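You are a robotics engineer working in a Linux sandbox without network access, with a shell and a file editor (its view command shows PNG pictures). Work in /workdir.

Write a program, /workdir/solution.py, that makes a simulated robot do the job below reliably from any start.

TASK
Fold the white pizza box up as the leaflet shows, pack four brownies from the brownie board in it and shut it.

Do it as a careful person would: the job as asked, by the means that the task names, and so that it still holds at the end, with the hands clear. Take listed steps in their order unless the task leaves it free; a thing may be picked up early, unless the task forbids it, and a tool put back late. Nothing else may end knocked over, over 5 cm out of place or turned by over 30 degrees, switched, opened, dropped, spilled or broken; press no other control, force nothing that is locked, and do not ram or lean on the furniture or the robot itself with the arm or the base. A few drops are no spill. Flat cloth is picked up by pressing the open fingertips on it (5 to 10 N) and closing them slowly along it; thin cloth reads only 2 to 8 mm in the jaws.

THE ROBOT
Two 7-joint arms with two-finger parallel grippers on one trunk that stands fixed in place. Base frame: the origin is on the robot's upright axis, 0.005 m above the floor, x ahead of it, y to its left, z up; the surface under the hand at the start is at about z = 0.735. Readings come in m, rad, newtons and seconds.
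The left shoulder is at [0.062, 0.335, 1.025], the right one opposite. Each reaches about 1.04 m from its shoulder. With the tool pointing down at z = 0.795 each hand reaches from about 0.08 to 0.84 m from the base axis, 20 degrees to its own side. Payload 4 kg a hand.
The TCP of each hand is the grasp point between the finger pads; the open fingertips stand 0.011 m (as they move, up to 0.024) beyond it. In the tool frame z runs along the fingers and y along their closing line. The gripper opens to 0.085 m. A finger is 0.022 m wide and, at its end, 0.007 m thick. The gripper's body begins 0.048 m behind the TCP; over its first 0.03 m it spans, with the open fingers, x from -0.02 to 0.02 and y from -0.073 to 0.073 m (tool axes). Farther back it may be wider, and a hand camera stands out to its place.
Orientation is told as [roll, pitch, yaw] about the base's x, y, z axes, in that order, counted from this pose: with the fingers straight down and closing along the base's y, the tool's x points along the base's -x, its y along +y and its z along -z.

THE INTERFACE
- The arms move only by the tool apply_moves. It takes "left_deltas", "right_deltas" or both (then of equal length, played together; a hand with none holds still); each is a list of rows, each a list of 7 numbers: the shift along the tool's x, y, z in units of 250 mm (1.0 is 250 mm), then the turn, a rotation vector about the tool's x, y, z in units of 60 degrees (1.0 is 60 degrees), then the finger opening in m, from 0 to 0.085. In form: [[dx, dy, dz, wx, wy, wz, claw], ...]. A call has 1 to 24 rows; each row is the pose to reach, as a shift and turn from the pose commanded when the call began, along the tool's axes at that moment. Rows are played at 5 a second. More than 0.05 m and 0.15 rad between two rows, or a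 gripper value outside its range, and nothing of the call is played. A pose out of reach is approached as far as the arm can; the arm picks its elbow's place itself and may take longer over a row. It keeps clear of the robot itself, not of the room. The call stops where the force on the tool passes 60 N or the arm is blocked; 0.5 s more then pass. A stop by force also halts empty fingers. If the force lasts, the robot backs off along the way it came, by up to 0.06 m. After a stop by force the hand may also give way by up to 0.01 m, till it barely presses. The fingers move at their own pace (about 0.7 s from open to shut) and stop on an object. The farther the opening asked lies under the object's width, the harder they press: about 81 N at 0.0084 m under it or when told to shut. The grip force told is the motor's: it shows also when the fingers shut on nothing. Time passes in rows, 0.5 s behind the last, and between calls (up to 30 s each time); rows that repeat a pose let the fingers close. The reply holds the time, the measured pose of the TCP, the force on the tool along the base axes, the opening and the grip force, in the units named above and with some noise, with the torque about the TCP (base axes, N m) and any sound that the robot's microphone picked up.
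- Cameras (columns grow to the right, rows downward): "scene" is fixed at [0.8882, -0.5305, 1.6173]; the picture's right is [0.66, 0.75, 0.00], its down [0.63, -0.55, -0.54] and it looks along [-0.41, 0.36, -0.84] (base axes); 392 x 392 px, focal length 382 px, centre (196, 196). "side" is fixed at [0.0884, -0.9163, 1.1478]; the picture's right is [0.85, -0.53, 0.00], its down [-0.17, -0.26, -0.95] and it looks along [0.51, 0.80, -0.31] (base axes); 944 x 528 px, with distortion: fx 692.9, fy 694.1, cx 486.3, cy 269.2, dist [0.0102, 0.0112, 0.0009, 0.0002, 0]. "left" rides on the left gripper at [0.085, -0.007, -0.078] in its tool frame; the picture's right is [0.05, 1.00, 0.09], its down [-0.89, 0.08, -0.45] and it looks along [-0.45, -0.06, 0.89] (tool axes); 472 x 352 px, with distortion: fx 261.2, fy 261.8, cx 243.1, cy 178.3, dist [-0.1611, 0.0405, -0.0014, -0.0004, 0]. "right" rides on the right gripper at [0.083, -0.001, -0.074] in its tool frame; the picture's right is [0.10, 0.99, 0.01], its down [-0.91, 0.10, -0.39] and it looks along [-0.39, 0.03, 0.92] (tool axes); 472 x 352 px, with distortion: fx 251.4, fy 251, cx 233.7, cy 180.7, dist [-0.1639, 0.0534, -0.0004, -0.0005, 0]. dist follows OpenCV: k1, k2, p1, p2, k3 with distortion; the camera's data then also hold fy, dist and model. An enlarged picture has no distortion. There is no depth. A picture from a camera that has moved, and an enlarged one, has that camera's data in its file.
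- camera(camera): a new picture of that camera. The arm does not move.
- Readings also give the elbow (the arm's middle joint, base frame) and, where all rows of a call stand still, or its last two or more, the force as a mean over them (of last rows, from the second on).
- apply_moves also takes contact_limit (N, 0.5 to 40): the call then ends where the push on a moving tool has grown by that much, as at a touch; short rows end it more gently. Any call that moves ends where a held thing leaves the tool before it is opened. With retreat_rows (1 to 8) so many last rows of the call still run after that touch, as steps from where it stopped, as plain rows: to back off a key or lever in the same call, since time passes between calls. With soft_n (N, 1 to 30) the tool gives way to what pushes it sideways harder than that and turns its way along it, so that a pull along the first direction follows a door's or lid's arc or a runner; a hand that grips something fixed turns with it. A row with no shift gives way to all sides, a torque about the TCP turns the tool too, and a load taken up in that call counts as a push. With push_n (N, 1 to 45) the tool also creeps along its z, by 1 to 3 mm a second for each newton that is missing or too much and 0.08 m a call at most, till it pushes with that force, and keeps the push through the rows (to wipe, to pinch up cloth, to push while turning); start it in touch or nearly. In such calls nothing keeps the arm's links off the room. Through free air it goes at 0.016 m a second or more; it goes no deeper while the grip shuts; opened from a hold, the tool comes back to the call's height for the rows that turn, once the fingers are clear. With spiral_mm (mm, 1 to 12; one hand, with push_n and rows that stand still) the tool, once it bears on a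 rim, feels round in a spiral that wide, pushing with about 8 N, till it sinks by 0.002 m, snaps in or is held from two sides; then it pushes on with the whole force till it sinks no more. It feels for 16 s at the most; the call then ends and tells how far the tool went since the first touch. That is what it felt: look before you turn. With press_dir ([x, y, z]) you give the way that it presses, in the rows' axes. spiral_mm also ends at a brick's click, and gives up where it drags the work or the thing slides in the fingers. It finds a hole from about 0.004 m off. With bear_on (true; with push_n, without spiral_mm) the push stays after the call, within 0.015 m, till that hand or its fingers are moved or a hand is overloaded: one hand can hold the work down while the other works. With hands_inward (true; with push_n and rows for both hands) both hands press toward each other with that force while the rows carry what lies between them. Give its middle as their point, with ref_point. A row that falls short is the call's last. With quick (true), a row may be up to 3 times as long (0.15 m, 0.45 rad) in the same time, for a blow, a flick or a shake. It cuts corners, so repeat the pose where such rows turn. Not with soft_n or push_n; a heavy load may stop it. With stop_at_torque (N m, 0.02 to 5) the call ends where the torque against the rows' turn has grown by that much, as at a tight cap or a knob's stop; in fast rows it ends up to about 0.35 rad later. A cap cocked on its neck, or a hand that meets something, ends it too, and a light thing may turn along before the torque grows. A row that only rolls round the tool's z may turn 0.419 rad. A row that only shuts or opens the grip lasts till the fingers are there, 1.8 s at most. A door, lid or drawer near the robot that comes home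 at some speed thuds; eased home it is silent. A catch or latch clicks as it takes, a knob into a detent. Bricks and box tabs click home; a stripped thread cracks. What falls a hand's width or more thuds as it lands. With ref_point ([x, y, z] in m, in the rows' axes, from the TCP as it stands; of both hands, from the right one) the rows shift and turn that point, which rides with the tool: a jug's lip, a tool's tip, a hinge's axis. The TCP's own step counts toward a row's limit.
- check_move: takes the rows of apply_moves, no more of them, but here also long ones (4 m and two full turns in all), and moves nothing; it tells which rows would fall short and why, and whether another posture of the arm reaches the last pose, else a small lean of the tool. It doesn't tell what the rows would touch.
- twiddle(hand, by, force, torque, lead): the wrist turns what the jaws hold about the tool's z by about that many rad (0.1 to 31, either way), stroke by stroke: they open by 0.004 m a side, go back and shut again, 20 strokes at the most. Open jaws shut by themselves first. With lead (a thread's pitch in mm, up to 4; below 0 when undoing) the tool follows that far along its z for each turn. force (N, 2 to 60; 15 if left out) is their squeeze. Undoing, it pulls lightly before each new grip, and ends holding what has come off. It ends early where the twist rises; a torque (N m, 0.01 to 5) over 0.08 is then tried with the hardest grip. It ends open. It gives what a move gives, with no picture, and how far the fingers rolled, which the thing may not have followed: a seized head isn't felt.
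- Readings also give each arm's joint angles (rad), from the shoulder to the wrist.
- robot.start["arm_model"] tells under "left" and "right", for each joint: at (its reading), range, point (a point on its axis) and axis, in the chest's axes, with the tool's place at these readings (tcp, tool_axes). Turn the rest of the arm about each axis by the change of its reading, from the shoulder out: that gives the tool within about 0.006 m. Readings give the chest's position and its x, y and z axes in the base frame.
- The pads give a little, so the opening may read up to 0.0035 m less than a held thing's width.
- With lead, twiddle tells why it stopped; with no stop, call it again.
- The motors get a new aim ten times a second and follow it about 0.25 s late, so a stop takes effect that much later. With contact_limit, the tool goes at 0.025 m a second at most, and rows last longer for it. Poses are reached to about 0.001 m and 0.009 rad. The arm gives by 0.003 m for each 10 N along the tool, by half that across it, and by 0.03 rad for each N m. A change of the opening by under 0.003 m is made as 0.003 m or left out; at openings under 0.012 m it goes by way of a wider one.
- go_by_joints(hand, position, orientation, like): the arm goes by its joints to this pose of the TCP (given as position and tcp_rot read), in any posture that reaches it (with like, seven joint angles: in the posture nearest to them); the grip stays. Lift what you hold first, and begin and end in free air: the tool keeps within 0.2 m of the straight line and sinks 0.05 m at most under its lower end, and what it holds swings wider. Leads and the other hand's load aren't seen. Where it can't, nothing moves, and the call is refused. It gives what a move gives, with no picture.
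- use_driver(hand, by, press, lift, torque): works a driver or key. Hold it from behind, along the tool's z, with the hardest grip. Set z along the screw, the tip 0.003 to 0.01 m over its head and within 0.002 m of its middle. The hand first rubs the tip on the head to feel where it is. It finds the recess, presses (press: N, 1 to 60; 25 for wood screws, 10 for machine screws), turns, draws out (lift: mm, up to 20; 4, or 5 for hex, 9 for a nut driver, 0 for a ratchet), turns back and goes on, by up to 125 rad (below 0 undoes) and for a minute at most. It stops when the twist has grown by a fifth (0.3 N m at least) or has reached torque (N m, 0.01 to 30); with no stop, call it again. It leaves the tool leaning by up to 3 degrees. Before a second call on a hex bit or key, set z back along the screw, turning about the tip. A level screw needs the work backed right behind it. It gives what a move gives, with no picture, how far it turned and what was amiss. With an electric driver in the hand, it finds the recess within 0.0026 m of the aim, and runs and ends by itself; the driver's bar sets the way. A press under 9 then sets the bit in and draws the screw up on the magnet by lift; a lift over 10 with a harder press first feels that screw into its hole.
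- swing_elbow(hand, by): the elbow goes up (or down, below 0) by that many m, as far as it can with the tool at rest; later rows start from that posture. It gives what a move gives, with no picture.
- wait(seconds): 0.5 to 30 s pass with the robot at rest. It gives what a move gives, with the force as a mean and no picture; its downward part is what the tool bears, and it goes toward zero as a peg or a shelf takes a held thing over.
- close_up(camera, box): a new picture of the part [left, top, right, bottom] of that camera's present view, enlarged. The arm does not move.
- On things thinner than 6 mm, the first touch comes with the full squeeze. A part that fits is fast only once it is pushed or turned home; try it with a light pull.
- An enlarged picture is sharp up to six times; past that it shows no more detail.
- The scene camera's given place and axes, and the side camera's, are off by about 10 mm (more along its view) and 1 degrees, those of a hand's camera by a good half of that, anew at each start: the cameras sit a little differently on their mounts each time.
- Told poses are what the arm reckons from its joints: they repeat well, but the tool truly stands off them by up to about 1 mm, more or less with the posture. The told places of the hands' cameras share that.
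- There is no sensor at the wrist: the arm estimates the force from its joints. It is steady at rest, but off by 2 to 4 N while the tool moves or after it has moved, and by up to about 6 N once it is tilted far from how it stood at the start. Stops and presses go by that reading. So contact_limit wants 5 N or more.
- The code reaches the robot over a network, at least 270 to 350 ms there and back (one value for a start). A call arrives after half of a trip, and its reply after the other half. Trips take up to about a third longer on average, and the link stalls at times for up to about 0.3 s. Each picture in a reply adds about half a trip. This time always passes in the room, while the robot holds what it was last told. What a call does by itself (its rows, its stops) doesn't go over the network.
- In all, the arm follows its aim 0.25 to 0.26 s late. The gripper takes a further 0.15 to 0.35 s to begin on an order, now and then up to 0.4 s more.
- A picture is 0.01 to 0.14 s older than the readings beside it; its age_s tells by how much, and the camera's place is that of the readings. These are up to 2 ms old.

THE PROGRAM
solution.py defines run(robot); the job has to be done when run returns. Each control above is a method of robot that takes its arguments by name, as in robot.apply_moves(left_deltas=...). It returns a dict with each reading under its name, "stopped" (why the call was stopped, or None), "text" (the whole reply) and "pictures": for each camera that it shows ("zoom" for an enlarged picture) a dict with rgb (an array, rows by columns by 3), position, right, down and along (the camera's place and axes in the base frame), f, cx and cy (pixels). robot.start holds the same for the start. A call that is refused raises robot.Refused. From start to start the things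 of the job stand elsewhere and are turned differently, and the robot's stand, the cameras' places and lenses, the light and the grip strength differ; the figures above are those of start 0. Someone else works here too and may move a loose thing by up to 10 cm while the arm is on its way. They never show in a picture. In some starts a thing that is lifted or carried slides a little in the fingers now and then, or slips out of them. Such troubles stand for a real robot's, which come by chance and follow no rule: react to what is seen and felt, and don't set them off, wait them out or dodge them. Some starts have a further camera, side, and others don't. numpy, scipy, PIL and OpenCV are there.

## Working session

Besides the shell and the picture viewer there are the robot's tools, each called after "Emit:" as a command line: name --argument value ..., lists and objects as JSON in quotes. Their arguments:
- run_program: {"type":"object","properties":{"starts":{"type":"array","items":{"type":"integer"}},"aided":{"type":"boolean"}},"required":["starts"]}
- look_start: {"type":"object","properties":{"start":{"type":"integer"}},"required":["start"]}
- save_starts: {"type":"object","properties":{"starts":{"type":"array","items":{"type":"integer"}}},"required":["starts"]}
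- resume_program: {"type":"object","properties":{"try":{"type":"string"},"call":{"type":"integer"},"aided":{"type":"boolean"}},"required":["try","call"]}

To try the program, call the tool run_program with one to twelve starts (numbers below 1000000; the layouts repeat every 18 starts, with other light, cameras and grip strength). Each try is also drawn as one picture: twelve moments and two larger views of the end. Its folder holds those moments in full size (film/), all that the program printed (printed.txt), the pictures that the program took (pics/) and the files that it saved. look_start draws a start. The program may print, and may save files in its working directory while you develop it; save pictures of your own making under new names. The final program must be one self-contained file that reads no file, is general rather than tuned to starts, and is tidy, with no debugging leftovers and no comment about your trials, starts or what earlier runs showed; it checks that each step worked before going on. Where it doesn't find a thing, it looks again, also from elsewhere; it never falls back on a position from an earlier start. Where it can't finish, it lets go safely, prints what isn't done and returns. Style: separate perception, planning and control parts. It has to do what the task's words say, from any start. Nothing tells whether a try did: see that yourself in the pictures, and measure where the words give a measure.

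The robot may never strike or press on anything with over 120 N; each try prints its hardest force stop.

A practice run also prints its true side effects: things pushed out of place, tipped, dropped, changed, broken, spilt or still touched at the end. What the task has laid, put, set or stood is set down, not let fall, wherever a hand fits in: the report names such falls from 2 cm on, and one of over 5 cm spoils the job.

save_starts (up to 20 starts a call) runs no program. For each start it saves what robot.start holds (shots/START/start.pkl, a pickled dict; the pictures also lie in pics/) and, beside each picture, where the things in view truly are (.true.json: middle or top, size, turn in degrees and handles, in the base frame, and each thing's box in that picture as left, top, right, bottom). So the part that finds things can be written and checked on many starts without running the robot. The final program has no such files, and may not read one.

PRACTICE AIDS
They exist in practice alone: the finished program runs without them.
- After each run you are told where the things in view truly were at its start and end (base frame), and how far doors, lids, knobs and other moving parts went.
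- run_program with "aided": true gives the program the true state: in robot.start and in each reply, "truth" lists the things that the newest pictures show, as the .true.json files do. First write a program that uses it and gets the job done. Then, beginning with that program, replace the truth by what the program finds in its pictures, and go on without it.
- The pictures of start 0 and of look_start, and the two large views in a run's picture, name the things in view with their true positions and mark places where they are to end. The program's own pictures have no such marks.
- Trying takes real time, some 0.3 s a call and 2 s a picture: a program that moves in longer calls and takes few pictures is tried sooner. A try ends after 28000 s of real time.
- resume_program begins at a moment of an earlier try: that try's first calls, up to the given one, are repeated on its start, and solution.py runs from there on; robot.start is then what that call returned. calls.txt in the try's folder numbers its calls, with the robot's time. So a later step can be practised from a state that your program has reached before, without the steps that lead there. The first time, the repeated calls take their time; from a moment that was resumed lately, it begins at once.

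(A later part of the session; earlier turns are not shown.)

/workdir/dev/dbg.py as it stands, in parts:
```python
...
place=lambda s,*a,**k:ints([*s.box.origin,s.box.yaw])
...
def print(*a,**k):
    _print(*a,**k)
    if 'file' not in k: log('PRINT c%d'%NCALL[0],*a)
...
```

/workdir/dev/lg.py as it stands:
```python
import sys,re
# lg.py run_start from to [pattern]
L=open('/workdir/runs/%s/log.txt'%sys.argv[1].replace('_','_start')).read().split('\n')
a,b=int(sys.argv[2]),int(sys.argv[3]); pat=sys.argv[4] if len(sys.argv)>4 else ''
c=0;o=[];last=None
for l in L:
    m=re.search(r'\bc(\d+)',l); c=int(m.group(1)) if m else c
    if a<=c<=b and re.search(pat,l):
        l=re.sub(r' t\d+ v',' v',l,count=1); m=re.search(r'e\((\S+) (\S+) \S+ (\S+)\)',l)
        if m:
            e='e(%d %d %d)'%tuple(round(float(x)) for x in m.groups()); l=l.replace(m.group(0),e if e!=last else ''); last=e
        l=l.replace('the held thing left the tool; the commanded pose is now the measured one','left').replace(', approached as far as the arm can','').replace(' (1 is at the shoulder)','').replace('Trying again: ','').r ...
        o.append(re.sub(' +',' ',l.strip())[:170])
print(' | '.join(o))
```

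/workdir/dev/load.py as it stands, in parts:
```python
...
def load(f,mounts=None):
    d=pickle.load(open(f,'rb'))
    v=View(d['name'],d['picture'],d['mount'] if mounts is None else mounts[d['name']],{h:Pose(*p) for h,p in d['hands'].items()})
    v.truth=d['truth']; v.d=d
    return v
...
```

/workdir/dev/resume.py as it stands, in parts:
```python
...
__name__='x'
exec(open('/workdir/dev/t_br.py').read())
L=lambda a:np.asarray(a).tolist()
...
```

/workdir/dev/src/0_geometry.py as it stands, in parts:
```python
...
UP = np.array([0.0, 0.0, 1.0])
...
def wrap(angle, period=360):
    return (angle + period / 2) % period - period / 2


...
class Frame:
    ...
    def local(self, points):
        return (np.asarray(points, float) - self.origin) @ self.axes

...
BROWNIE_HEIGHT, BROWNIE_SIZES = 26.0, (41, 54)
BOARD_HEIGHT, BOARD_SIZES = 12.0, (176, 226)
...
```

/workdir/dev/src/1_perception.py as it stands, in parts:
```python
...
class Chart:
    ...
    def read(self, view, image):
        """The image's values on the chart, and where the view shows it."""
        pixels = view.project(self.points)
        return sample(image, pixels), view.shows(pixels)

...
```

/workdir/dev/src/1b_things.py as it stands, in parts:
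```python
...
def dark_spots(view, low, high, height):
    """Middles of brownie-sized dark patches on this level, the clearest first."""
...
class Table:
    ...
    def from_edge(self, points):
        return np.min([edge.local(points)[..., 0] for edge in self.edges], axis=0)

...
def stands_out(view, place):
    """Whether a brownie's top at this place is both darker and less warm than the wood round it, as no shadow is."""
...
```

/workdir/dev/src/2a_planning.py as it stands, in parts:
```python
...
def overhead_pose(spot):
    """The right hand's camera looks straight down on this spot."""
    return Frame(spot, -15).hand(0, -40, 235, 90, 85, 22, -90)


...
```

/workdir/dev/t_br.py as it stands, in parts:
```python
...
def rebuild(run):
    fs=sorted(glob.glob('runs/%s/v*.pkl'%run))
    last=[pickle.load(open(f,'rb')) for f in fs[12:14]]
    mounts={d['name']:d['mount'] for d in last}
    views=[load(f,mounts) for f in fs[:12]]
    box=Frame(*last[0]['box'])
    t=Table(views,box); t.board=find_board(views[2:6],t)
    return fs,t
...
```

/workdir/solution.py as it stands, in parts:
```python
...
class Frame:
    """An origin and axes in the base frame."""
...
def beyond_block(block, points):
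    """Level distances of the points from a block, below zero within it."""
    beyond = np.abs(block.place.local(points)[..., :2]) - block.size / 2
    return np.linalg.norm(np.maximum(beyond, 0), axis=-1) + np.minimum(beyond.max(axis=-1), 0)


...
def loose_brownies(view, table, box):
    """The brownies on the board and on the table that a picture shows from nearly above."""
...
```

```bash
cd /workdir; for s in 2 4 7; do echo "== $s"; python3 dev/lg.py 100_$s 280 900 'take|grip_force|PRINT|!' | cut -c1-3500; done
```

```text
== 2
c289 v65 grip_force 1.9(-1,-4,15 y0 s44.8/48 t0) e(-1 0 0) | c295 v65 grip_force 1.6(0,-3,15 y0 s40.8/48 t0) | c301 v65 grip_force 2.5(0,-3,15 y0 s39.2/48 t0) | c301 v65 take sq10.2 (-1,0,14 y0 s49.4/48 t0) | c302 v65 grip_force 2.0(-1,-3,16 y0 s38.8/48 t0) | c304 v65 grip_force 1.9(0,-3,16 y0 s38.8/48 t0) | c326 v70 grip_force 9.6(-1,-25,16 y-1 s46.4/48 t0) | c326 v70 take sq3.5 (2,-21,26 y-1 s49.9/48 t0) | c327 v70 grip_force 0.8(0,-23,-12 y0 s45.6/48 t28) | c331 v70 grip_force 0.5(0,-20,-20 y0 s45.2/48 t0) | c333 v70 grip_force 0.1(-70,-2,-29 y0 s45.2/48 t0) | c337 v70 grip_force 0.1(-70,-2,-30 y0 s45.2/48 t0) | PRINT c337 the brownie isn't in the fingers. | c358 v75 grip_force 12.5(-1,-23,15 y-1 s44.4/48 t0) | c358 v75 take sq5.5 (1,-19,26 y0 s49.9/48 t0) | c359 v75 grip_force 1.1(-1,-21,-9 y0 s45.2/48 t35) | c361 v75 grip_force 0.1(-70,-2,-29 y0 s45.2/48 t0) | c365 v75 grip_force 0.0(-70,-3,-30 y0 s45.2/48 t0) | PRINT c365 the brownie isn't in the fingers. | ! c382 stopped in row 1 (right hand): left | c387 v80 grip_force 10.6(0,7,16 y0 s46.0/48 t0) | c387 v80 take sq3.9 (3,10,26 y0 s49.9/48 t0) | ! c388 stopped in row 4 (right hand): left | c389 v80 grip_force 0.8(0,7,-3 y0 s44.8/48 t10) | c393 v80 grip_force 0.3(-1,2,-20 y0 s44.4/48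 t0) | PRINT c393 the brownie isn't in the fingers. | PRINT c406 the brownie isn't where it was. | c427 v90 grip_force 12.9(0,2,15 y0 s46.0/48 t0) | c427 v90 take sq3.9 (2,5,26 y0 s49.9/48 t0) | c428 v90 grip_force 0.2(0,3,1 y0 s44.4/48 t3) | c432 v90 grip_force 0.1(-1,-1,-19 y2 s44.4/48 t0) | PRINT c432 the brownie isn't in the fingers. | c453 v95 grip_force 14.8(0,-8,16 y0 s46.0/48 t0) | c453 v95 take sq3.9 (0,-5,26 y0 s49.9/48 t0) | c454 v95 grip_force 0.4(-1,-8,-1 y0 s44.4/48 t11) | c458 v95 grip_force 0.3(0,-3,-19 y0 s44.4/48 t0) | c460 v95 grip_force 0.1(-69,-3,-29 y0 s44.4/48 t0) | c464 v95 grip_force 0.1(-69,-3,-29 y0 s44.4/48 t0) | PRINT c464 the brownie isn't in the fingers. | c485 v100 grip_force 14.9(0,3,16 y0 s46.7/48 t0) | c485 v100 take sq3.2 (1,6,26 y0 s49.9/48 t0) | ! c486 stopped in row 6 (right hand): left | c487 v100 grip_force 0.6(0,-1,-13 y0 s45.2/48 t16) | c491 v100 grip_force 0.2(-1,-1,-20 y-1 s45.2/48 t0) | PRINT c491 the brownie isn't in the fingers. | PRINT c504 the brownie isn't where it was. | PRINT c517 the brownie isn't where it was. | PRINT c530 the brownie isn't where it was. | c551 v120 grip_force 15.2(-1,3,15 y0 s46.7/48 t0) | c551 v120 take sq3.2 (1,5,26 y-1 s49.9/48 t0) | ! c552 stopped in row 6 (right hand): left | c553 v120 grip_force 0.1(0,-3,-20 y0 s45.2/48 t0) | c557 v120 grip_force 0.1(0,-3,-20 y0 s45.2/48 t0) | PRINT c557 the brownie isn't in the fingers. | c578 v125 grip_force 14.9(0,-15,16 y0 s45.2/48 t0) | c578 v125 take sq4.5 (1,-12,26 y1 s49.7/48 t0) | ! c579 stopped in row 6 (right hand): left | c580 v125 grip_force 0.0(0,-9,-20 y0 s46.4/48 t0) | c584 v125 grip_force 0.1(0,-9,-20 y0 s46.4/48 t0) | PRINT c584 the brownie isn't in the fingers. | ! c600 stopped in row 2 (right hand): left | c606 v130 grip_force 15.3(0,-17,16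 y0 s46.0/48 t0) | c606 v130 take sq3.9 (0,-14,26 y1 s49.9/48 t0) | c607 v130 grip_force 1.3(-1,-18,0 y0 s44.4/48 t25) | c609 v130 grip_force 0.1(-70,-3,-29 y0 s44.4/48 t0) | c613 v130 grip_force 0.1(-70,-3,-29 y0 s44.4/48 t0) | PRINT c613 the brownie isn't in the fingers. | c634 v135 grip_force 2.7(0,-4,15 y0 s44.4/48 t0) | c640 v135 grip_force 1.5(0,-4,15 y0 s40.4/48 t0) | c646 v135 grip_force 0.7(-1,-3,15 y0 s40.8/48 t0) | c652 v135 
== 4
c297 v65 grip_force 3.7(-1,-2,15 y0 s41.2/45 t0) e(1 -1 0) | c297 v65 take sq4.1 (0,0,14 y0 s45.3/45 t0) | c298 v65 grip_force 1.4(-1,-2,6 y0 s40.9/45 t2) | c300 v65 grip_force 0.0(191,-375,-20 y-12 s40.3/45 t0) | c304 v65 grip_force 0.0(190,-375,-21 y-13 s40.3/45 t0) | PRINT c304 the brownie isn't in the fingers. | c325 v70 grip_force 9.0(-9,-3,13 y0 s44.0/45 t2) | c325 v70 take sq1.3 (-7,1,14 y0 s45.3/45 t2) | ! c326 stopped in row 4 (right hand): left | c327 v70 grip_force 0.1(-9,-5,-22 y0 s41.2/45 t0) | c331 v70 grip_force 0.1(-9,-4,-21 y0 s41.2/45 t0) | PRINT c331 the brownie isn't in the fingers. | c352 v75 grip_force 8.4(-11,-7,8 y0 s42.3/45 t0) | c352 v75 take sq3.0 (-8,-2,14 y0 s45.3/45 t0) | c353 v75 grip_force 0.1(-9,-5,-21 y0 s40.9/45 t0) | c357 v75 grip_force 0.1(-10,-4,-21 y0 s40.9/45 t0) | PRINT c357 the brownie isn't in the fingers. | c378 v80 grip_force 6.7(-11,-3,7 y0 s42.0/45 t0) | c378 v80 take sq3.3 (-6,3,14 y-1 s45.3/45 t0) | c379 v80 grip_force 0.0(-9,0,-21 y0 s40.9/45 t0) | c383 v80 grip_force 0.0(-8,0,-21 y0 s40.9/45 t0) | PRINT c383 the brownie isn't in the fingers. | c404 v85 grip_force 6.6(-10,-2,7 y0 s42.0/45 t0) | c404 v85 take sq3.3 (-5,2,14 y0 s45.3/45 t0) | c405 v85 grip_force 0.1(-9,-2,-21 y0 s40.9/45 t0) | c409 v85 grip_force 0.0(-9,-2,-21 y0 s40.9/45 t0) | PRINT c409 the brownie isn't in the fingers.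 | ! c426 stopped in row 1 (right hand): the force on the tool passed its limit at 60 N (the readings are from after the stop); the commanded pose is now the measured one | c426 v90 take sq5.3 (-5,3,14 y-1 s45.3/45 t0) | PRINT c426 an arm was stopped: stopped in row 1 (right hand): the force on the tool passed its limit at 60 N (the readings are from after the stop); the commanded pose is | c447 v95 grip_force 11.7(-10,-4,9 y0 s42.3/45 t1) | c447 v95 take sq3.0 (-7,2,14 y0 s45.3/45 t1) | c448 v95 grip_force 0.1(-9,-4,-20 y0 s40.3/45 t0) | c452 v95 grip_force 0.1(-10,-3,-20 y0 s40.3/45 t0) | PRINT c452 the brownie isn't in the fingers. | c473 v100 grip_force 4.0(-8,-4,14 y0 s42.0/45 t0) | c473 v100 take sq3.3 (-8,1,14 y0 s45.3/45 t0) | c474 v100 grip_force 0.0(-8,-2,-19 y0 s40.0/45 t0) | c478 v100 grip_force 0.1(-8,-2,-19 y0 s40.0/45 t0) | PRINT c478 the brownie isn't in the fingers. | c499 v105 grip_force 8.3(-11,-1,7 y0 s41.7/45 t1) | c499 v105 take sq3.6 (-6,6,14 y-1 s45.3/45 t1) | c500 v105 grip_force 0.0(-8,1,-20 y0 s40.3/45 t0) | c504 v105 grip_force 0.0(-8,1,-19 y0 s40.3/45 t0) | PRINT c504 the brownie isn't in the fingers. | c525 v110 grip_force 11.9(-11,-3,9 y0 s42.3/45 t3) | c525 v110 take sq3.0 (-6,2,14 y0 s45.3/45 t3) | c526 v110 grip_force 0.0(-9,0,-19 y0 s40.9/45 t0) | c530 v110 grip_force 0.0(-9,0,-19 y0 s40.9/45 t0) | PRINT c530 the brownie isn't in the fingers. | c551 v115 grip_force 12.3(-11,-3,8 y0 s42.3/45 t4) | c551 v115 take sq3.0 (-7,2,14 y0 s45.3/45 t4) | c552 v115 grip_force 0.0(-10,-1,-20 y0 s40.9/45 t0) | c556 v115 grip_force 0.1(-10,-1,-20 y0 s40.9/45 t0) | PRINT c556 the brownie isn't in the fingers. | c577 v120 grip_force 4.3(-1,-1,15 y0 s40.9/45 t0) | c577 v120 take sq4.4 (0,0,14 y0 s45.3/45 t0) | c578 v120 grip_force 1.3(0,-2,6 y0 s40.3/45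 t2) | c580 v120 grip_force 0.2(239,-290,-33 y38 s40.3/45 t0) | c584 v120 grip_force 0.1(239,-290,-33 y38 s40.3/45 t0) | PRINT c584 the brownie isn't in the fingers. | c605 v125 grip_force 6.7(-9,-4,14 y0 s42.8/45 t0) | c605 v125 take sq2.5 (-7,1,14 y-1 s45.3/45 t0) | c606 v125 grip_force 0.0(-8,-3,-20 y-1 s40.9/45 t0) | c610 v125 grip_force
== 7
c287 v65 grip_force 0.5(-1,-5,14 y0 s43.2/46 t0) e(0 -1 0) | c293 v65 grip_force 0.4(-1,-5,14 y0 s39.3/46 t0) | c299 v65 grip_force 1.9(-1,-5,14 y0 s36.7/46 t0) | c299 v65 take sq9.5 (0,-2,12 y0 s46.2/46 t0) | c300 v65 grip_force 1.2(0,-5,14 y0 s36.4/46 t0) | c302 v65 grip_force 0.9(0,-5,14 y0 s36.4/46 t0) | c324 v70 grip_force 2.1(0,-4,14 y0 s43.5/46 t0) e(-1 -1 0) | c330 v70 grip_force 5.0(0,-3,15 y0 s38.8/46 t0) | c330 v70 take sq7.4 (3,-1,13 y0 s46.2/46 t0) | c331 v70 grip_force 4.4(0,-4,14 y0 s38.4/46 t0) | c333 v70 grip_force 4.6(0,-4,15 y0 s38.8/46 t0) | c355 v75 grip_force 3.1(0,-5,14 y0 s42.8/46 t0) e(0 -1 0) | c355 v75 take sq3.4 (2,-2,12 y0 s46.2/46 t0) | c356 v75 grip_force 0.4(0,-5,15 y0 s42.3/46 t0) | c360 v75 grip_force 0.7(0,-6,15 y0 s42.3/46 t0) | c361 v75 grip_force 0.9(0,-5,15 y0 s42.3/46 t0) | c383 v80 grip_force 1.9(1,-6,14 y0 s42.8/46 t0) | c389 v80 grip_force 6.0(0,-5,15 y0 s35.5/46 t0) | c389 v80 take sq10.5 (4,-2,13 y0 s46.0/46 t0) | c390 v80 grip_force 5.8(0,-6,15 y0 s35.5/46 t0) | c392 v80 grip_force 5.2(1,-6,14 y0 s35.5/46 t0) | ! c416 right hand out of reach: row 5 (row 5: the arm would meet the other arm; short by 0.003 m and 0.052 rad) | PRINT c426 The box is folded,packed and shut.
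```

```bash
cd /workdir; for r in runs/08[2-9]_start2 runs/09*_start2; do echo "== $r: $(grep -A12 'def code0' $r/solution.py | tail -0)"; awk '/def code0/{f=1} /^def run\(robot\)/{if(f)exit} f' $r/solution.py | tail -4 | cut -c1-220; head -c 600 $r/printed.txt; echo; done 2>/dev/null | head -150
```

```text
== runs/082_start2: 
            print(by,force,'sq%.1f'%(size-A.pose('right').opening),A.grip('right'),r['time'],[l[:260] for l in r['text'].split('\n') if not re.match('left|right_|chest|time',l)])
            A.commanded['right']=A.wanted['right']=A.pose('right'); t=near(place); print(t)
        A.move(right=[A.commanded['right'].opened(size+12)]*4); A.move(right=[A.commanded['right'].shifted(60*UP)])

q3 2.4 F1.1 [-18 -18 t0 s48] q4 3.6 F0.7 [-18 -18 t0 s48] q5 4.4 F1.2 [-18 -18 t0 s48] q6 5.7 F0.7 [-14 -18 t0 s48] q7 6.4 F0.9 [-11 -18 t0 s48] q8 8.0 F1.4 [-1 -6 t13 s48]
q3 2.8 F1.0 [-8 -18 t0 s48] q4 3.6 F1.0 [-4 -18 t0 s48] q5 4.4 F1.1 [-4 -18 t0 s48] q6 5.2 F1.5 [-2 -18 t0 s48] q7 6.4 F1.1 [0 0 t0 s48] q8 7.2 F1.1 [-8 -18 t0 s48]
-0.1 3 sq29.6 68.4 1020.5 ['fingers rolled: 0.0', 'strokes: 0', 'stopped: the grip shut on nothing']
{'name': 'brownie', 'centre': [0.503, -0.205, 0.761], 'size': [0.048, 0.048, 0.026], 'yaw': -26.0, 'tilt': 0, 'foot_top_z': [0.747, 0.774]}
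-0.3 2 sq22.4 0.1 102
== runs/083_start2: 
        t=near(place); o.append('moved [%.0f t%d]'%(t['centre'][2]*1000-z0-18,t['tilt'])); A.move(5,right=[brownie_pose(place,0,w)])
        print(*o)
        A.move(right=[A.commanded['right'].opened(size+12)]*4); A.move(right=[A.commanded['right'].shifted(60*UP)])

q5 4.4/1.6 4.4/0.8 4.4/1.4 4.4/0.8 4.4/0.6 4.8/1.0 4.4/1.0 4.4/1.8 [-18 t0 0.8] [-18 t0 0.3] [-18 t0 0.7] [-18 t0 0.6] [-18 t0 1.7] [ 2.7  0.2 -0.9] moved [-18 t0]
q7 8.0/1.0 8.4/1.5 8.4/1.2 8.4/1.7 8.4/1.7 8.4/1.4 8.4/1.7 8.4/1.1 [-1 t0 1.4] [-1 t0 1.6] [-1 t0 1.4] [-1 t0 1.5] [-1 t0 1.6] [-1.3 -0.8 -0.5] moved [-1 t0]
q9 9.2/1.9 8.8/2.1 8.8/2.0 8.8/2.0 8.8/1.8 8.8/1.7 8.8/1.7 8.8/2.5 [0 t0 2.2] [0 t0 2.0] [0 t0 1.8] [0 t0 1.8] [0 t0 2.4] [-0.2  1.3  0.3] moved [-1 t0]
q11 10.4/4.0 10.4/3.0 10.4/3.2 10.4/3.7 10.4/2.9 10.4/3.4 10.4/3.2 10.4/3.0 [-1 t0 2.7] [-1 t0 2.8] [-1 t0 2.6] [-1 t0 3.8] [
== runs/084_start2: 
        goto(t,0); o=[close(-2),close(1.2)]
        for k in range(3): o+=[close(S.size-A.pose('right').opening+2.0),lift()]
        print('face',*o); leave()

diag q-2.2:-2.5/0.0 q1.0:0.2/0.4 q4.2:4.3/0.5 q7.4:7.5/0.5 [-4 -18 t0 y-42] q10.6:9.9/1.2 [0 -14 t1 y-38] q13.8:13.4/2.2 q17.0:18.3/5.3 q7.4:7.5/0.6 q4.2:4.3/0.5
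diag q8.0:8.3/1.0 [-1 -1 t0 y-44] q-8.0:-8.9/0.0 q8.0:7.9/1.1 [0 -1 t0 y-44]
face q-2.0:-1.6/0.0 q1.2:1.3/0.8 q3.3:4.0/1.7 [-13 -13 t1 y0] q6.0:6.7/1.0 [0 0 t0 y0] q8.7:8.4/1.8 [0 0 t0 y0]
face q-2.0:-2.4/0.1 q1.2:0.4/0.9 q2.4:2.4/1.7 [-14 -14 t1 y0] q4.0:4.0/0.9! [-9 -9 t1 y0] q6.0:5.7/1.3! [-2 -18 t0 y0]

== runs/096_start2: 
        A.move(right=[P(-8,50)]*4); c=NCALL[0]; A.move(right=[P(q,50)]); a=sq(); A.move(right=[P(q,50)]*5)
        o.append('%.1f:%.1f,%.1f%s'%(q,q-a,q-sq(),'!'*(NCALL[0]-c-2)))
    _print('free',' '.join(o)); o=[]

plain 2.0:0.4,0.4 2.3:-2.1,-2.1 2.5:0.1,0.1 2.8:0.4,0.4 3.1:-0.1,-0.1 3.4:0.5,0.5 3.6:0.0,0.0 3.9:0.3,0.3 4.2:0.6,1.0 4.4:0.0,0.0 4.7:0.3,0.7 5.0:-0.2,-0.2 5.2:0.4,0.0 5.5:0.7,0.7 5.8:-0.2,0.1! 6.1:0.3,0.3 6.3:-0.1,-0.1 6.6:0.2,0.2! 6.9:0.5,0.5 7.1:-0.1,-0.1! 7.4:0.2,0.7 7.7:-0.3,0.1 7.9:0.3,0.3 8.2:-2.2,-1.8 8.5:0.5,0.5! 8.8:-0.1,-0.1 9.0:0.6,0.6! 9.3:0.1,0.1
free 2.0:-0.4,-0.4 2.3:-0.1,-0.1 2.5:0.1,0.1 2.8:0.4,0.4 3.1:-0.1,-0.1 3.4:0.1,0.1 3.6:0.0,0.0 3.9:0.3,0.3 4.2:-0.2,-0.2 4.4:0.0,0.0 4.7:0.3,0.3 5.0:0.6,0.6 5.2:-0.5,0.0 5.5:-0.2,-0.2 5.8:0.6,0.6 6.1:-0.3,-0.3 6.3:-0.1,-0.1 6.6:0.2,0.2 6
== runs/097_start2: 
        return '%.0f,%.0f/%.1f%s'%(a,b,f,e)+(' t%d'%u['tilt'] if u['tilt']>2 else '')
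    for c in [(0,3,4),(0,3,13),(0,3,1.5,0,0),(0,3,4,8,2,2),(0,3,9,0,0),(1,5,4,8,1),(1,9.5,4,8,1),(1,9.5,4,0,0),(1,9.5,12,0,0),(0,3,4),(0,3,13)]:
        _print(c,*[trial(t,*c) for t in B],sep='  ')

(0, 3, 4)  -12,-18/1.0  -2,-18/1.4  -8,-18/1.8  -15,-18/0.3
(0, 3, 13)  -11,-18/1.2  -6,-18/1.5  -8,-18/0.6  -8,-18/1.7
(0, 3, 1.5, 0, 0)  -18,-18/0.0  -3,-18/0.9  -1,-18/1.9  -7,-18/0.7
(0, 3, 4, 8, 2, 2)  -18,-18/1.8  -13,-18/1.4  -18,-18/1.0  -18,-18/0.9
(0, 3, 9, 0, 0)  -13,-18/0.7  -6,-18/1.4  -5,-18/2.0  -7,-18/0.5
(1, 5, 4, 8, 1)  -7,-18/1.7  -3,-18/0.5  -4,-18/1.4!  -4,-18/0.6
(1, 9.5, 4, 8, 1)  -8,-18/1.4  0,-1/0.6  0,-1/1.4  -1,-12/1.6
(1, 9.5, 4, 0, 0)  -2,-18/0.8!  0,-1/1.2  0,0/1.6  0,-2/1.7!
(1, 9.5, 12, 0, 0)  -2,-18/1.5  0,-1/1.0  -1,-1/0.9!  -2,-18/1.1!
(0, 3, 4)  -14,-18/1.2!
== runs/098_start2: 
        for k in R: R[k].append('|')
        leave()
    for k in R: _print(k,*R[k])

single 2 !5 + !9 1 !9 !8 1 0 0 | 1 !9 1 1 1 1 1 1 !8 2 | !5 !8 1 !8 2 !8 !9 1 1 !8 |
steps1 . . . !9 . . . . !9 . | . . . !13 . . . !10 . + | . . !8 . . . . . + . |
steps4 !10 . . . . . . . . !20 | . !20 . + . . . . + . | . . . . . !18 . . !20 . |
wiggle !5 . . . . . + . . !8 | !8 . . . . !9 . !8 !9 . | !11 . . + . . . . . . |
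ramp . . . . . . + . . !23 | . . + + . + . !16 . !19 | . !16 . . !15 . + !15 . . |
half !10 . !10 . . !13 . . . + | + . . . . . . . . . | . . . . . . . . !12 . |
quick . !5 . . . . . . . . | . . . . . + !9 . . . | . . . . . !8 . . + . |
two . . . . . . . . . . | . . . . 
== runs/099_start2: 
        for k in R: R[k].append('|')
        leave()
    for k in R: _print(k,*R[k])

n1d1.3 8 8 7 7 7 8 7 7 7 7 7 | 7 7 7 7 7 7 6 6 8 7 7 | 8 7 7 7 7 7 7 8 7 7 7 |
n2d1.3 7 8 7 7 7 7 7 6 9 8 7 | 8 8 8 8 7 7 6 7 7 7 7 | 7 7 7 7 7 7 7 7 7 7 7 |
n3d1.3 8 8 8 8 8 9 9 8 9 8 8 | 8 8 8 8 8 8 8 9 8 7 9 | 8 8 8 8 8 8 8 8 8 8 7 |
n2d0.7 8 8 8 8 8 8 8 8 8 8 8 | 8 8 8 8 10 8 7 8 8 8 8 | 8 8 8 8 8 8 8 8 8 8 8 |
n1d2.6 6 6 6 6 6 6 6 6 6 6 6 | 6 6 6 6 6 6 5 6 6 6 6 | 6 6 6 6 6 6 6 6 6 6 6 |
n2d2.6 6 6 6 6 6 6 6 6 6 6 6 | 6 5 6 6 6 6 6 6 6 6 6 | 6 6 6 6 6 6 6 6 6 6 6 |
n1d0.1 8 10 8 10 9 !7 8 !6 !9 !8 8 | 10 !5 !9 !5 8 9 9 8 9 8 8 | !8 !9 8 8 8 8 !7 8 9 9 !8 |
```

```bash
cd /workdir; cat dev/src/1b_things.py; sed -n '/def best_grasp/,$p;/def finger_room/,/^$/p;/def grip_raise/,/^$/p' dev/src/2c_places.py
```

```text
Block = namedtuple("Block", "place size")


def dark_spots(view, low, high, height):
    """Middles of brownie-sized dark patches on this level, the clearest first."""
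    chart = Chart(np.array(low[:2]) - 45, np.array(high[:2]) + 45, height, 2.0)
    red, shown = chart.read(view, view.rgb[..., 0])
    red = cv2.blur(red, (3, 3))
    core = ndimage.maximum_filter(cv2.blur(np.where(shown, red, np.float32(255)), (9, 9)), 7)
    ring = [np.roll(red * shown, (round(22 * sind(a)), round(22 * cosd(a))), (0, 1)) for a in range(0, 360, 20)]
    contrast = cv2.GaussianBlur(np.log((np.percentile(ring, 40, axis=0) + 5) / (core + 5)), (0, 0), 2)
    peaks = (contrast == ndimage.maximum_filter(contrast, 31)) & (contrast > 0.3)
    return chart.points[peaks][np.argsort(-contrast[peaks])]


def fit_block(views, foot, height, sizes, play):
    """The square block whose edges show best, standing within `play` of `foot`."""
    cell = sizes[0] / 90
    steps = np.arange(-sizes[1] / 2 - play, sizes[1] / 2 + play, cell)
    band = np.linspace(-0.4, 0.4, 15) * sizes[0]

    def edge_strength(frame):
        strength = 0
        for view, level in itertools.product(views, (0, height)):
            pixels = view.project(frame.at(np.concatenate(np.meshgrid(steps, band, level), axis=-1)))
            colours = np.array([sample(view.rgb[..., k], pixels) for k in range(3)])
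            slopes = ndimage.gaussian_filter1d(colours - 0.6 * colours[2], 1.3, order=1) * view.shows(pixels)
            in_sight = (level > 0) | (np.sign(steps) * (frame.local(view.eye)[0] - steps) > 0)
            strength = strength + np.linalg.norm(np.median(slopes, axis=1), axis=0) * in_sight
        return np.sqrt(strength)

    def best_at(frame):
        strengths = np.array([edge_strength(frame), edge_strength(frame.sub(0, 0, yaw=90))])
        pairs = [strengths[:, :-span] + strengths[:, span:] for span in range(90, int(sizes[1] / cell))]
        pair = max(pairs, key=lambda both: both.max(axis=1).sum())
        size = (len(steps) - pair.shape[1]) * cell
        return pair.max(axis=1).sum(), Block(frame.sub(*(steps[pair.argmax(axis=1)] + size / 2)), size)

    block = Block(Frame(foot), 0)
    for turns in (range(0, 90, 3), range(-4, 5)):
        block = max((best_at(block.place.sub(0, 0, yaw=by)) for by in turns), key=lambda found: found[0])[1]
    return block


def beyond_block(block, points):
    """Level distances of the points from a block, below zero within it."""
    beyond = np.abs(block.place.local(points)[..., :2]) - block.size / 2
    return np.linalg.norm(np.maximum(beyond, 0), axis=-1) + np.minimum(beyond.max(axis=-1), 0)


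def within(outline, points):
    """Which of the points, in the outline's own frame, lie inside it."""
    low = outline[:, :2].min(axis=0) - 2
    columns, rows = (outline[:, :2].max(axis=0) - low + 3).astype(int)
    mask = cv2.fillPoly(np.zeros((rows, columns), np.float32), [np.round(outline[:, :2] - low).astype(np.int32)], 1)
    return sample(mask, points[..., :2] - low) > 0.5


def table_edge(points, votes, headings):
    """The line that cuts off the most cells that aren't wood, as a frame with x pointing onto the table."""
    best = (np.inf, None)
    for angle in headings:
        depths = Frame(yaw=angle).local(points)[:, 0]
        order = np.argsort(depths)
        cut_off = np.cumsum(votes[order])
        if cut_off.min() < best[0]:
            best = (cut_off.min(), Frame(points[order[cut_off.argmin()]], angle))
    return best[1]


class Table:
    """A map of the table top: where it ends, and how far it is to the things that stand on it."""

    def __init__(self, views, blank):
        self.chart = chart = Chart((100, -700), (1100, 800), blank.origin[2], 5.0)
        card = within(BLANK_OUTLINE, blank.local(chart.points))
        near_card = ndimage.binary_dilation(card, iterations=3)
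        around = ndimage.binary_dilation(near_card, iterations=12) & ~near_card
        wood, pale = np.zeros(card.shape), np.zeros(card.shape)
        for hand in HANDS:
            warmth, shown = map(np.array, zip(*(chart.read(view, view.warmth) for view in views if view.name == hand)))
            if (shown & card).sum() > 100:
                warm = warmth > (np.median(warmth[shown & card]) + np.median(warmth[shown & around])) / 2
                wood += (shown & warm).sum(axis=0)
                pale += (shown & ~warm & ~near_card).sum(axis=0)
        votes = np.sign(wood - pale)
        near, left = chart.points[..., 0] < 520, chart.points[..., 1] > 450
        front = table_edge(chart.points[near], votes[near], range(-20, 21))
        self.edges = [front, table_edge(chart.points[left], votes[left], [front.yaw - 90])]
        far = (chart.points[..., 0] > 650) & (chart.points[..., 1] < 150) & ~near_card
        covered = ((pale > 0) | far) & (wood == 0) & (self.from_edge(chart.points) > 30)
        parts, _ = ndimage.label(ndimage.binary_opening(covered, np.ones((3, 3))))
        stand = (parts > 0) & (np.bincount(parts.ravel())[parts] * chart.cell ** 2 > 12000)
        stand[:, -1] = True
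        self.to_stand = chart.cell * ndimage.distance_transform_edt(~stand)
        self.board = None

    def from_edge(self, points):
        return np.min([edge.local(points)[..., 0] for edge in self.edges], axis=0)

    def clearance(self, points):
        """Distances to the leaflet's stand, the board with its brownies and what juts over the table's left end."""
        height = points[..., 2] - self.chart.height
        stand = np.hypot(sample(self.to_stand, self.chart.cells(points)), np.maximum(height - STAND_HEIGHT, 0))
        board = np.maximum(beyond_block(self.board, points), height - BOARD_HEIGHT - BROWNIE_HEIGHT)
        return np.min([stand, board, self.edges[1].local(points)[..., 0] - np.clip(height, 0, 80)], axis=0)


def top_patch(view, image, place, half=12):
    """The image's values where a brownie at this place has its top."""
    steps = np.linspace(-half, half, 9)
    return sample(image, view.project(place.at([(x, y, BROWNIE_HEIGHT) for x in steps for y in steps])))


def stands_out(view, place):
    """Whether a brownie's top at this place is both darker and less warm than the wood round it, as no shadow is."""
    ring = view.project(place.at([(50 * cosd(a), 50 * sind(a), BROWNIE_HEIGHT) for a in range(0, 360, 10)]))
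    ring = ring[view.shows(ring)]
    return len(ring) > 0 and all(
        np.percentile(sample(image, ring), 65) - np.median(top_patch(view, image, place)) > least
        for image, least in ((np.log(view.rgb[..., 0] + 6), 0.35), (view.warmth, 0.08)))


def covers_place(view, place):
    """Whether a brownie shows in all quarters of this place: darker than wood, or less brown where it glares."""
    red = view.rgb[..., 0]
    signs = [(red, 5), (red - 0.8 * view.rgb[..., 2], 55)]
    return all(sum(np.percentile(top_patch(view, image, place.sub(11 * x, 11 * y), 8), rank)
                   / max(np.median(image[view.clear > 0]), 20) for image, rank in signs) < 1.7
               for x in BOTH for y in BOTH)


def without_dark_things(view):
    masked, red = copy.copy(view), cv2.blur(view.rgb[..., 0], (3, 3))
    broad = ndimage.minimum_filter(ndimage.maximum_filter(red, 11), 21)
    masked.clear = view.clear * (broad > 0.55 * ndimage.maximum_filter(broad, 61))
    return masked


def find_board(views, table):
    """The board, looked for under the brownies."""
    top = table.chart.height + BOARD_HEIGHT + BROWNIE_HEIGHT
    spots = np.array([spot[:2] for view in views for spot in dark_spots(view, (200, -650), (800, 600), top)
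                      if table.from_edge(spot) > 25 and stands_out(view, Frame(spot - BROWNIE_HEIGHT * UP))])
    if len(spots) < 4:
        raise Failure("the brownies aren't found")
    gaps = cdist(spots, spots)
    spots = spots[gaps[gaps.sum(axis=1).argmin()] < BOARD_SIZES[1]]
    middle = (spots.min(axis=0) + spots.max(axis=0)) / 2
    overhead = sorted(views, key=lambda view: np.linalg.norm(view.eye[:2] - middle))[:2]
    return fit_block([without_dark_things(view) for view in overhead], (*middle, table.chart.height),
                     BOARD_HEIGHT, BOARD_SIZES, 25)


def over_tray(box, point):
    return (np.abs(box.local(point)[:2]) < (SIDE_X, END_Y)).all()


def loose_brownies(view, table, box):
    """The brownies on the board and on the table that a picture shows from nearly above."""
    level = table.chart.height
    feet = [(spot[0], spot[1], level + BOARD_HEIGHT * (beyond_block(table.board, spot) < 0))
            for spot in dark_spots(view, view.eye - 230, view.eye + 230, level + BOARD_HEIGHT / 2 + BROWNIE_HEIGHT)
            if table.from_edge(spot) > 25 and not over_tray(box, spot)]
    blocks = [fit_block([view], foot, BROWNIE_HEIGHT, BROWNIE_SIZES, 14) for foot in feet]
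    return [block for block in blocks if stands_out(view, block.place)]


class TrayView(namedtuple("TrayView", "view box")):
    """A picture of the open box from above. Against one of the empty box, it tells brownies from shadows."""

    def brightness(self, spot):
        view, box = self
        patch = top_patch(view, view.blue, box.sub(spot[0], spot[1], CARD))
        return (np.percentile(patch, 70) + 5) / (np.percentile(top_patch(view, view.blue, box, 80), 90) + 5)

    def holds(self, spot, empty):
        return self.brightness(spot) < 0.6 * empty.brightness(spot)

    def brownies(self, empty):
        view, box = self
        spots = dark_spots(view, box.origin - 110, box.origin + 110, box.origin[2] + CARD + BROWNIE_HEIGHT)
        blocks = [fit_block([view], spot - BROWNIE_HEIGHT * UP, BROWNIE_HEIGHT, BROWNIE_SIZES, 14)
                  for spot in spots if over_tray(box, spot)]
        return [block for block in blocks if self.holds(box.local(block.place.origin), empty)]
def finger_room(brownie, other):
    """How far the middles of the open fingers, astride a brownie along its x, stay from another block."""
    fingers = brownie.place.at([(x * (brownie.size / 2 + 12), y, 0) for x in BOTH for y in (-10, 0, 10)])
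    return beyond_block(other, fingers).min()

def grip_raise(table, brownie):
    """A brownie that lies at the board's foot is taken so much higher up that the fingers clear the board."""
    level = table.chart.height + BOARD_HEIGHT
    return level - brownie.place.origin[2] if finger_room(brownie, table.board) < 9 else 0.0

def best_grasp(table, brownies, others):
    """The brownie to take next, its place turned so that the fingers have most room on its x."""
    def merit(brownie):
        room = min([20] + [finger_room(brownie, other) for other in brownies + others
                           if np.linalg.norm(other.place.origin - brownie.place.origin) > 10])
        poses = [brownie_pose(brownie.place, height, 70) for height in (45, 70)]
        awkward = grip_raise(table, brownie) / 2 + abs(wrap(brownie.place.yaw + 20)) / 30
        return min(room, margin(table, "right", poses)) - awkward

    return max((Block(place.sub(0, 0, yaw=by), size) for place, size in brownies for by in range(0, 360, 90)), key=merit)
```

```bash
cd /workdir; cat dev/t_br.py | head -40; cat dev/load.py; cat dev/show.py; python3 - <<'E'
import pickle
for r,k in (('100_start2',4),('100_start2',62),('100_start2',63),('100_start2',68),('100_start2',69)):
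    d=pickle.load(open('/workdir/runs/%s/v%03d.pkl'%(r,k),'rb'))
    print(k,d['who'][:3],[(t['name'],t['centre'],t['yaw'],t['size']) for t in d['truth'] if 'brownie' in t['name']])
E
```

```text
exec(open('/workdir/dev/load.py').read())
def rebuild(run):
    fs=sorted(glob.glob('runs/%s/v*.pkl'%run))
    last=[pickle.load(open(f,'rb')) for f in fs[12:14]]
    mounts={d['name']:d['mount'] for d in last}
    views=[load(f,mounts) for f in fs[:12]]
    box=Frame(*last[0]['box'])
    t=Table(views,box); t.board=find_board(views[2:6],t)
    return fs,t
if __name__=='__main__':
  for run in ['050_start0','050_start1','050_start10']:
    fs,t=rebuild(run)
    for f in fs[34:46]:
        v=load(f); box=Frame(*v.d['box'])
        print(run,f[-8:],v.name,v.d['who'][:4],'clear %.2f'%v.clear.mean())
        if v.name=='right' and 'sort_brownies' in v.d['who']:
            top = t.chart.height + BOARD_HEIGHT / 2 + BROWNIE_HEIGHT
            sp=dark_spots(v, v.eye - 230, v.eye + 230, top)
            print('   spots',box.local(sp)[:,:2].tolist())
            for b in find_brownies(v,t,box): print('   ',box.local(b.place.origin),b.size,darkness(v,b.place))
import pickle,glob,json,time,sys,os
exec(''.join(open(f).read() for f in sorted(glob.glob('/workdir/dev/src/*.py'))))
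np.set_printoptions(suppress=True,precision=1,linewidth=200)
def load(f,mounts=None):
    d=pickle.load(open(f,'rb'))
    v=View(d['name'],d['picture'],d['mount'] if mounts is None else mounts[d['name']],{h:Pose(*p) for h,p in d['hands'].items()})
    v.truth=d['truth']; v.d=d
    return v
def grid(ims,cols,out='/workdir/pics/m.png'):
    H=max(i.shape[0] for i in ims);W=max(i.shape[1] for i in ims)
    M=np.zeros((H*((len(ims)+cols-1)//cols),W*cols,3),np.uint8)
    for k,i in enumerate(ims):
        i=np.clip(i,0,255).astype(np.uint8); i=i if i.ndim==3 else i[...,None]
        M[k//cols*H:k//cols*H+i.shape[0],k%cols*W:k%cols*W+i.shape[1]]=i
    cv2.imwrite(out,M[...,::-1])
def tables():
    out={}
    for s,(d,o,yaw) in pickle.load(open('/workdir/dev/tables.pkl','rb')).items():
        t=Table.__new__(Table); t.__dict__.update(d); t.chart=Chart.__new__(Chart); t.chart.__dict__.update(d['chart'])
        t.edges=[Frame(*e) for e in d['edges']]; t.board=Block(Frame(*d['board'][:2]),d['board'][2]); out[s]=(t,Frame(o,yaw))
    return out
exec(open('/workdir/dev/load.py').read())
# usage: show.py cols scale run:idx,idx ...
ims=[]
for a in sys.argv[3:]:
    r,ks=a.split(':')
    for k in ks.split(','):
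        fs=sorted(glob.glob('runs/%s/v*.pkl'%r.replace('_','_start'))); d=pickle.load(open(fs[int(k)],'rb')); im=np.array(d['picture']['rgb'],np.uint8)
        im=cv2.resize(im,None,fx=float(sys.argv[2]),fy=float(sys.argv[2]),interpolation=cv2.INTER_CUBIC)
        cv2.putText(im,r+':'+k,(3,12),0,0.4,(0,255,0)); ims.append(im)
grid(ims,int(sys.argv[1]))
4 ['survey', 'g', 'attempt'] [('brownie', [0.445, -0.04, 0.761], -142.0, [0.048, 0.048, 0.026]), ('brownie', [0.418, -0.147, 0.761], 60.0, [0.048, 0.048, 0.026]), ('brownie', [0.503, -0.207, 0.761], -26.0, [0.048, 0.048, 0.026]), ('brownie', [0.539, -0.077, 0.761], -102.0, [0.048, 0.048, 0.026]), ('brownie board', [0.472, -0.126, 0.741], 67.0, [0.205, 0.205, 0.013])]
62 ['look_down_on', 'see_tray', 'attempt'] [('brownie', [0.445, -0.04, 0.761], -142.0, [0.048, 0.048, 0.026]), ('brownie', [0.418, -0.147, 0.761], 60.0, [0.048, 0.048, 0.026]), ('brownie', [0.503, -0.207, 0.761], -26.0, [0.048, 0.048, 0.026]), ('brownie', [0.539, -0.077, 0.761], -102.0, [0.048, 0.048, 0.026])]
63 ['look_down_on', 'seek_brownies', 'pack'] [('brownie', [0.445, -0.04, 0.761], -142.0, [0.048, 0.048, 0.026]), ('brownie', [0.418, -0.147, 0.761], 60.0, [0.048, 0.048, 0.026]), ('brownie', [0.503, -0.207, 0.761], -26.0, [0.048, 0.048, 0.026]), ('brownie', [0.539, -0.077, 0.761], -102.0, [0.048, 0.048, 0.026]), ('brownie board', [0.472, -0.126, 0.741], 67.0, [0.205, 0.205, 0.013])]
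68 ['look_down_on', 'seek_brownies', 'pack'] [('brownie', [0.441, 0.287, 0.751], -110.0, [0.048, 0.048, 0.026]), ('brownie', [0.418, -0.147, 0.761], 60.0, [0.048, 0.048, 0.026]), ('brownie', [0.503, -0.207, 0.761], -26.0, [0.048, 0.048, 0.026]), ('brownie', [0.445, -0.04, 0.761], -142.0, [0.048, 0.048, 0.026]), ('brownie board', [0.472, -0.126, 0.741], 67.0, [0.205, 0.205, 0.013])]
69 ['close_in', 'g', 'pack_one'] [('brownie', [0.441, 0.287, 0.751], -110.0, [0.048, 0.048, 0.026]), ('brownie', [0.418, -0.147, 0.761], 60.0, [0.048, 0.048, 0.026]), ('brownie', [0.503, -0.207, 0.761], -26.0, [0.048, 0.048, 0.026]), ('brownie', [0.445, -0.04, 0.761], -142.0, [0.048, 0.048, 0.026]), ('brownie board', [0.472, -0.126, 0.741], 67.0, [0.205, 0.205, 0.013])]
```

```bash
cd /workdir; cat > dev/t_bd.py <<'E'
__name__='x'
exec(open('/workdir/dev/t_br.py').read())
for run in sys.argv[1:]:
  for path in sorted(glob.glob('runs/'+run.replace('_','_start'))):
    run=path[5:]
    try: fs,t=rebuild(run)
    except Exception as e: print(run,'EXC',e); continue
    tr=[x for f in fs[:12] for x in pickle.load(open(f,'rb'))['truth'] if x['name']=='brownie board'][0]
    print(run,t.board.place.local(np.array(tr['centre'])*1000),'yaw %.0f'%wrap(tr['yaw']-t.board.place.yaw,90),'size %.0f/%.0f'%(t.board.size,tr['size'][0]*1000),tr['size'][2],flush=True)
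E
python3 dev/t_bd.py '100_*'
```

```text
100_start0 [ 2.  -0.5  6.4] yaw 0 size 199/200 0.012
100_start1 [-0.4  0.8  5.9] yaw 0 size 192/192 0.012
100_start10 [-1.9 -0.6  7. ] yaw 1 size 211/212 0.013
100_start11 [0.9 1.1 5.9] yaw 0 size 211/211 0.012
100_start12 [0.2 0.1 6.5] yaw 0 size 211/213 0.012
100_start15 [ 1.1 -0.8  5.9] yaw 0 size 199/201 0.012
100_start16 [0.1 0.7 5.9] yaw 0 size 203/206 0.011
100_start17 [ 0.8 -1.3  6.8] yaw -0 size 213/214 0.013
100_start2 [1.2 1.7 7. ] yaw 0 size 203/205 0.013
100_start4 [4.8 2.5 6.5] yaw -1 size 199/192 0.012
100_start6 [-0.2  0.4  5.9] yaw 0 size 192/195 0.011
100_start7 [ 0.2 -0.8  6.5] yaw 1 size 201/203 0.012
```

```bash
cd /workdir; python3 dev/lg.py 100_2 275 345 | cut -c1-3000; diff <(sed -n '/^def loose_brownies/,/^class TrayView/p;/^def finger_room/,/^# ---/p' runs/100_start2/solution.py) <(sed -n '/^def loose_brownies/,/^class TrayView/p;/^def finger_room/,/^# ---/p' solution.py)
cat > /tmp/a.py <<'E'
__name__='x'
exec(open('/workdir/dev/t_br.py').read())
fs,t=rebuild('100_start2')
print(t.board.place.origin,t.board.place.yaw)
for k in (63,68):
    v=load(fs[k]); box=Frame(*v.d['box'])
    for b in loose_brownies(v,t,box): print(k,b.place.origin,b.place.yaw,b.size,beyond_block(t.board,b.place.origin))
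E
python3 /tmp/a.py; python3 dev/show.py 2 1.3 100_2:63,64,68,69
```

```text
c281 v65 close_in (-1,1,15 y1 s46.0/48 t0)(-1,-1,15 y3 s46.5/48 t0) e(-1 0 0) | c289 v65 grip_force 1.9(-1,-4,15 y0 s44.8/48 t0) | c295 v65 grip_force 1.6(0,-3,15 y0 s40.8/48 t0) | c301 v65 grip_force 2.5(0,-3,15 y0 s39.2/48 t0) | c301 v65 take sq10.2 (-1,0,14 y0 s49.4/48 t0) | c302 v65 grip_force 2.0(-1,-3,16 y0 s38.8/48 t0) | c304 v65 grip_force 1.9(0,-3,16 y0 s38.8/48 t0) | c306 v65 play r w38.8 g1 | c308 v65 slide_to_station 461,241,734,-20 | c311 v67 locate 0.98 | c311 v67 slide_to_station 461,241,734,-20 | c318 v70 close_in (-2,-19,27 y2 s51.0/48 t0)(-1,-19,27 y2 s53.3/48 t0) | c326 v70 grip_force 9.6(-1,-25,16 y-1 s46.4/48 t0) | c326 v70 take sq3.5 (2,-21,26 y-1 s49.9/48 t0) | c327 v70 grip_force 0.8(0,-23,-12 y0 s45.6/48 t28) | c331 v70 grip_force 0.5(0,-20,-20 y0 s45.2/48 t0) | c333 v70 grip_force 0.1(-70,-2,-29 y0 s45.2/48 t0) | c337 v70 grip_force 0.1(-70,-2,-30 y0 s45.2/48 t0) | PRINT c337 the brownie isn't in the fingers. | c340 v70 slide_to_station 461,241,734,-20 | c343 v72 locate 0.98 | c343 v72 slide_to_station 461,241,734,-20
[ 473.1 -127.8  734. ] 67.0
63 [540.1 -77.9 746. ] 77.0 46.01111111111111 -29.55384611911815
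63 [446.4 -40.1 746. ] 39.99999999999999 46.01111111111111 -31.429022353307786
63 [ 504.9 -208.6  746. ] 67.0 44.644444444444446 -39.73348016903715
63 [ 419.5 -147.9  746. ] 61.0 46.01111111111111 -60.21727319982639
68 [446.4 -40.4 746. ] 39.99999999999999 45.55555555555556 -31.641286367383515
68 [ 506.4 -199.1  746. ] 64.0 47.833333333333336 -43.20071272847811
68 [ 419.3 -148.3  746. ] 61.0 45.55555555555556 -60.23117762875965
```

View /workdir/pics/m.png

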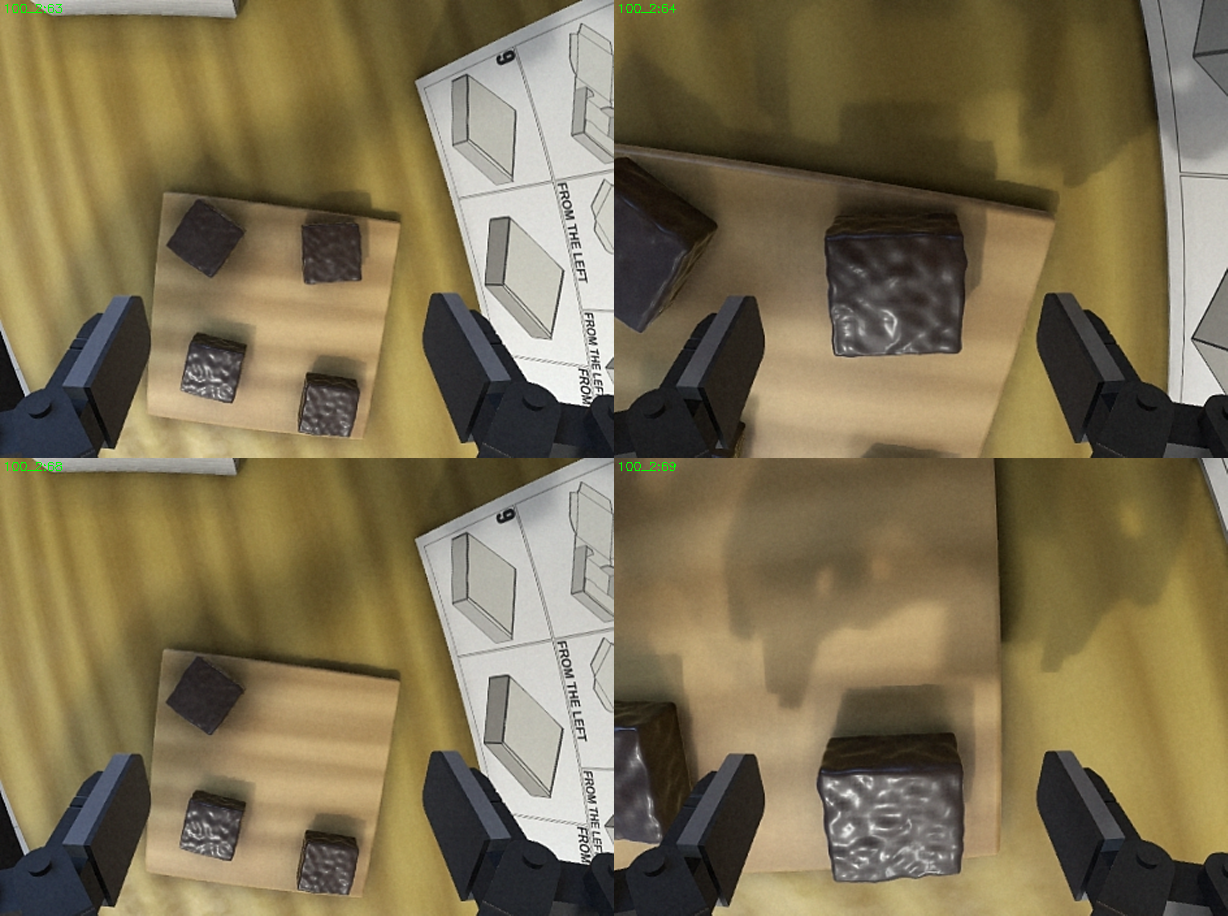

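```bash
cd /workdir; cat > /tmp/a.py <<'E'
__name__='x'
exec(open('/workdir/dev/t_br.py').read())
for run in ('100_start2','100_start7'):
    fs,t=rebuild(run)
    print(t.board.place.origin,overhead_pose(t.board.place.origin).tcp)
    v=load(fs[63]); print(v.eye,v.d['hands']['right'][0])
fs,t=rebuild('100_start2')
last=[pickle.load(open(f,'rb')) for f in fs[12:14]]
mounts={d['name']:d['mount'] for d in last}
views=[load(f,mounts) for f in fs[2:6]]
top = t.chart.height + BOARD_HEIGHT + BROWNIE_HEIGHT
for v in views:
    print(v.name,[(s[:2].tolist(),stands_out(v, Frame(s - BROWNIE_HEIGHT * UP))) for s in dark_spots(v, (200, -650), (800, 600), top) if t.from_edge(s)>25])
E
python3 /tmp/a.py; python3 dev/lg.py 100_2 0 40
```

```text
[ 473.1 -127.8  734. ] [ 461.7 -170.2  978.7]
[ 514.7  -26.7 1085.7] [504.5 -64.7 979.6]
[ 439.3 -274.7  744.5] [ 427.9 -317.2  989.2]
[ 446.5 -269.1 1094.7] [ 428.4 -317.3  987.5]
left [([429.0, -115.0], False), ([547.0, -41.0], False), ([461.0, -7.0], False), ([671.0, 67.0], False)]
right [([541.0, -79.0], True), ([427.0, -149.0], True), ([507.0, -201.0], True), ([457.0, -43.0], True)]
left [([507.0, -169.0], False), ([427.0, -111.0], False), ([539.0, -65.0], True), ([455.0, -5.0], False)]
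right [([423.0, -151.0], True), ([539.0, -85.0], True), ([503.0, -205.0], True), ([455.0, -49.0], True)]
c0 slide_to_station ? 'NoneType' object has no attribute 'origin' | c31 v14 locate 1.00 e(-1 -1 0) | c31 v14 survey 478,197,734,-92 | c31 v14 slide_to_station 478,197,734,-92 | c37 v16 begin 0,-1,34 gl1.00
```

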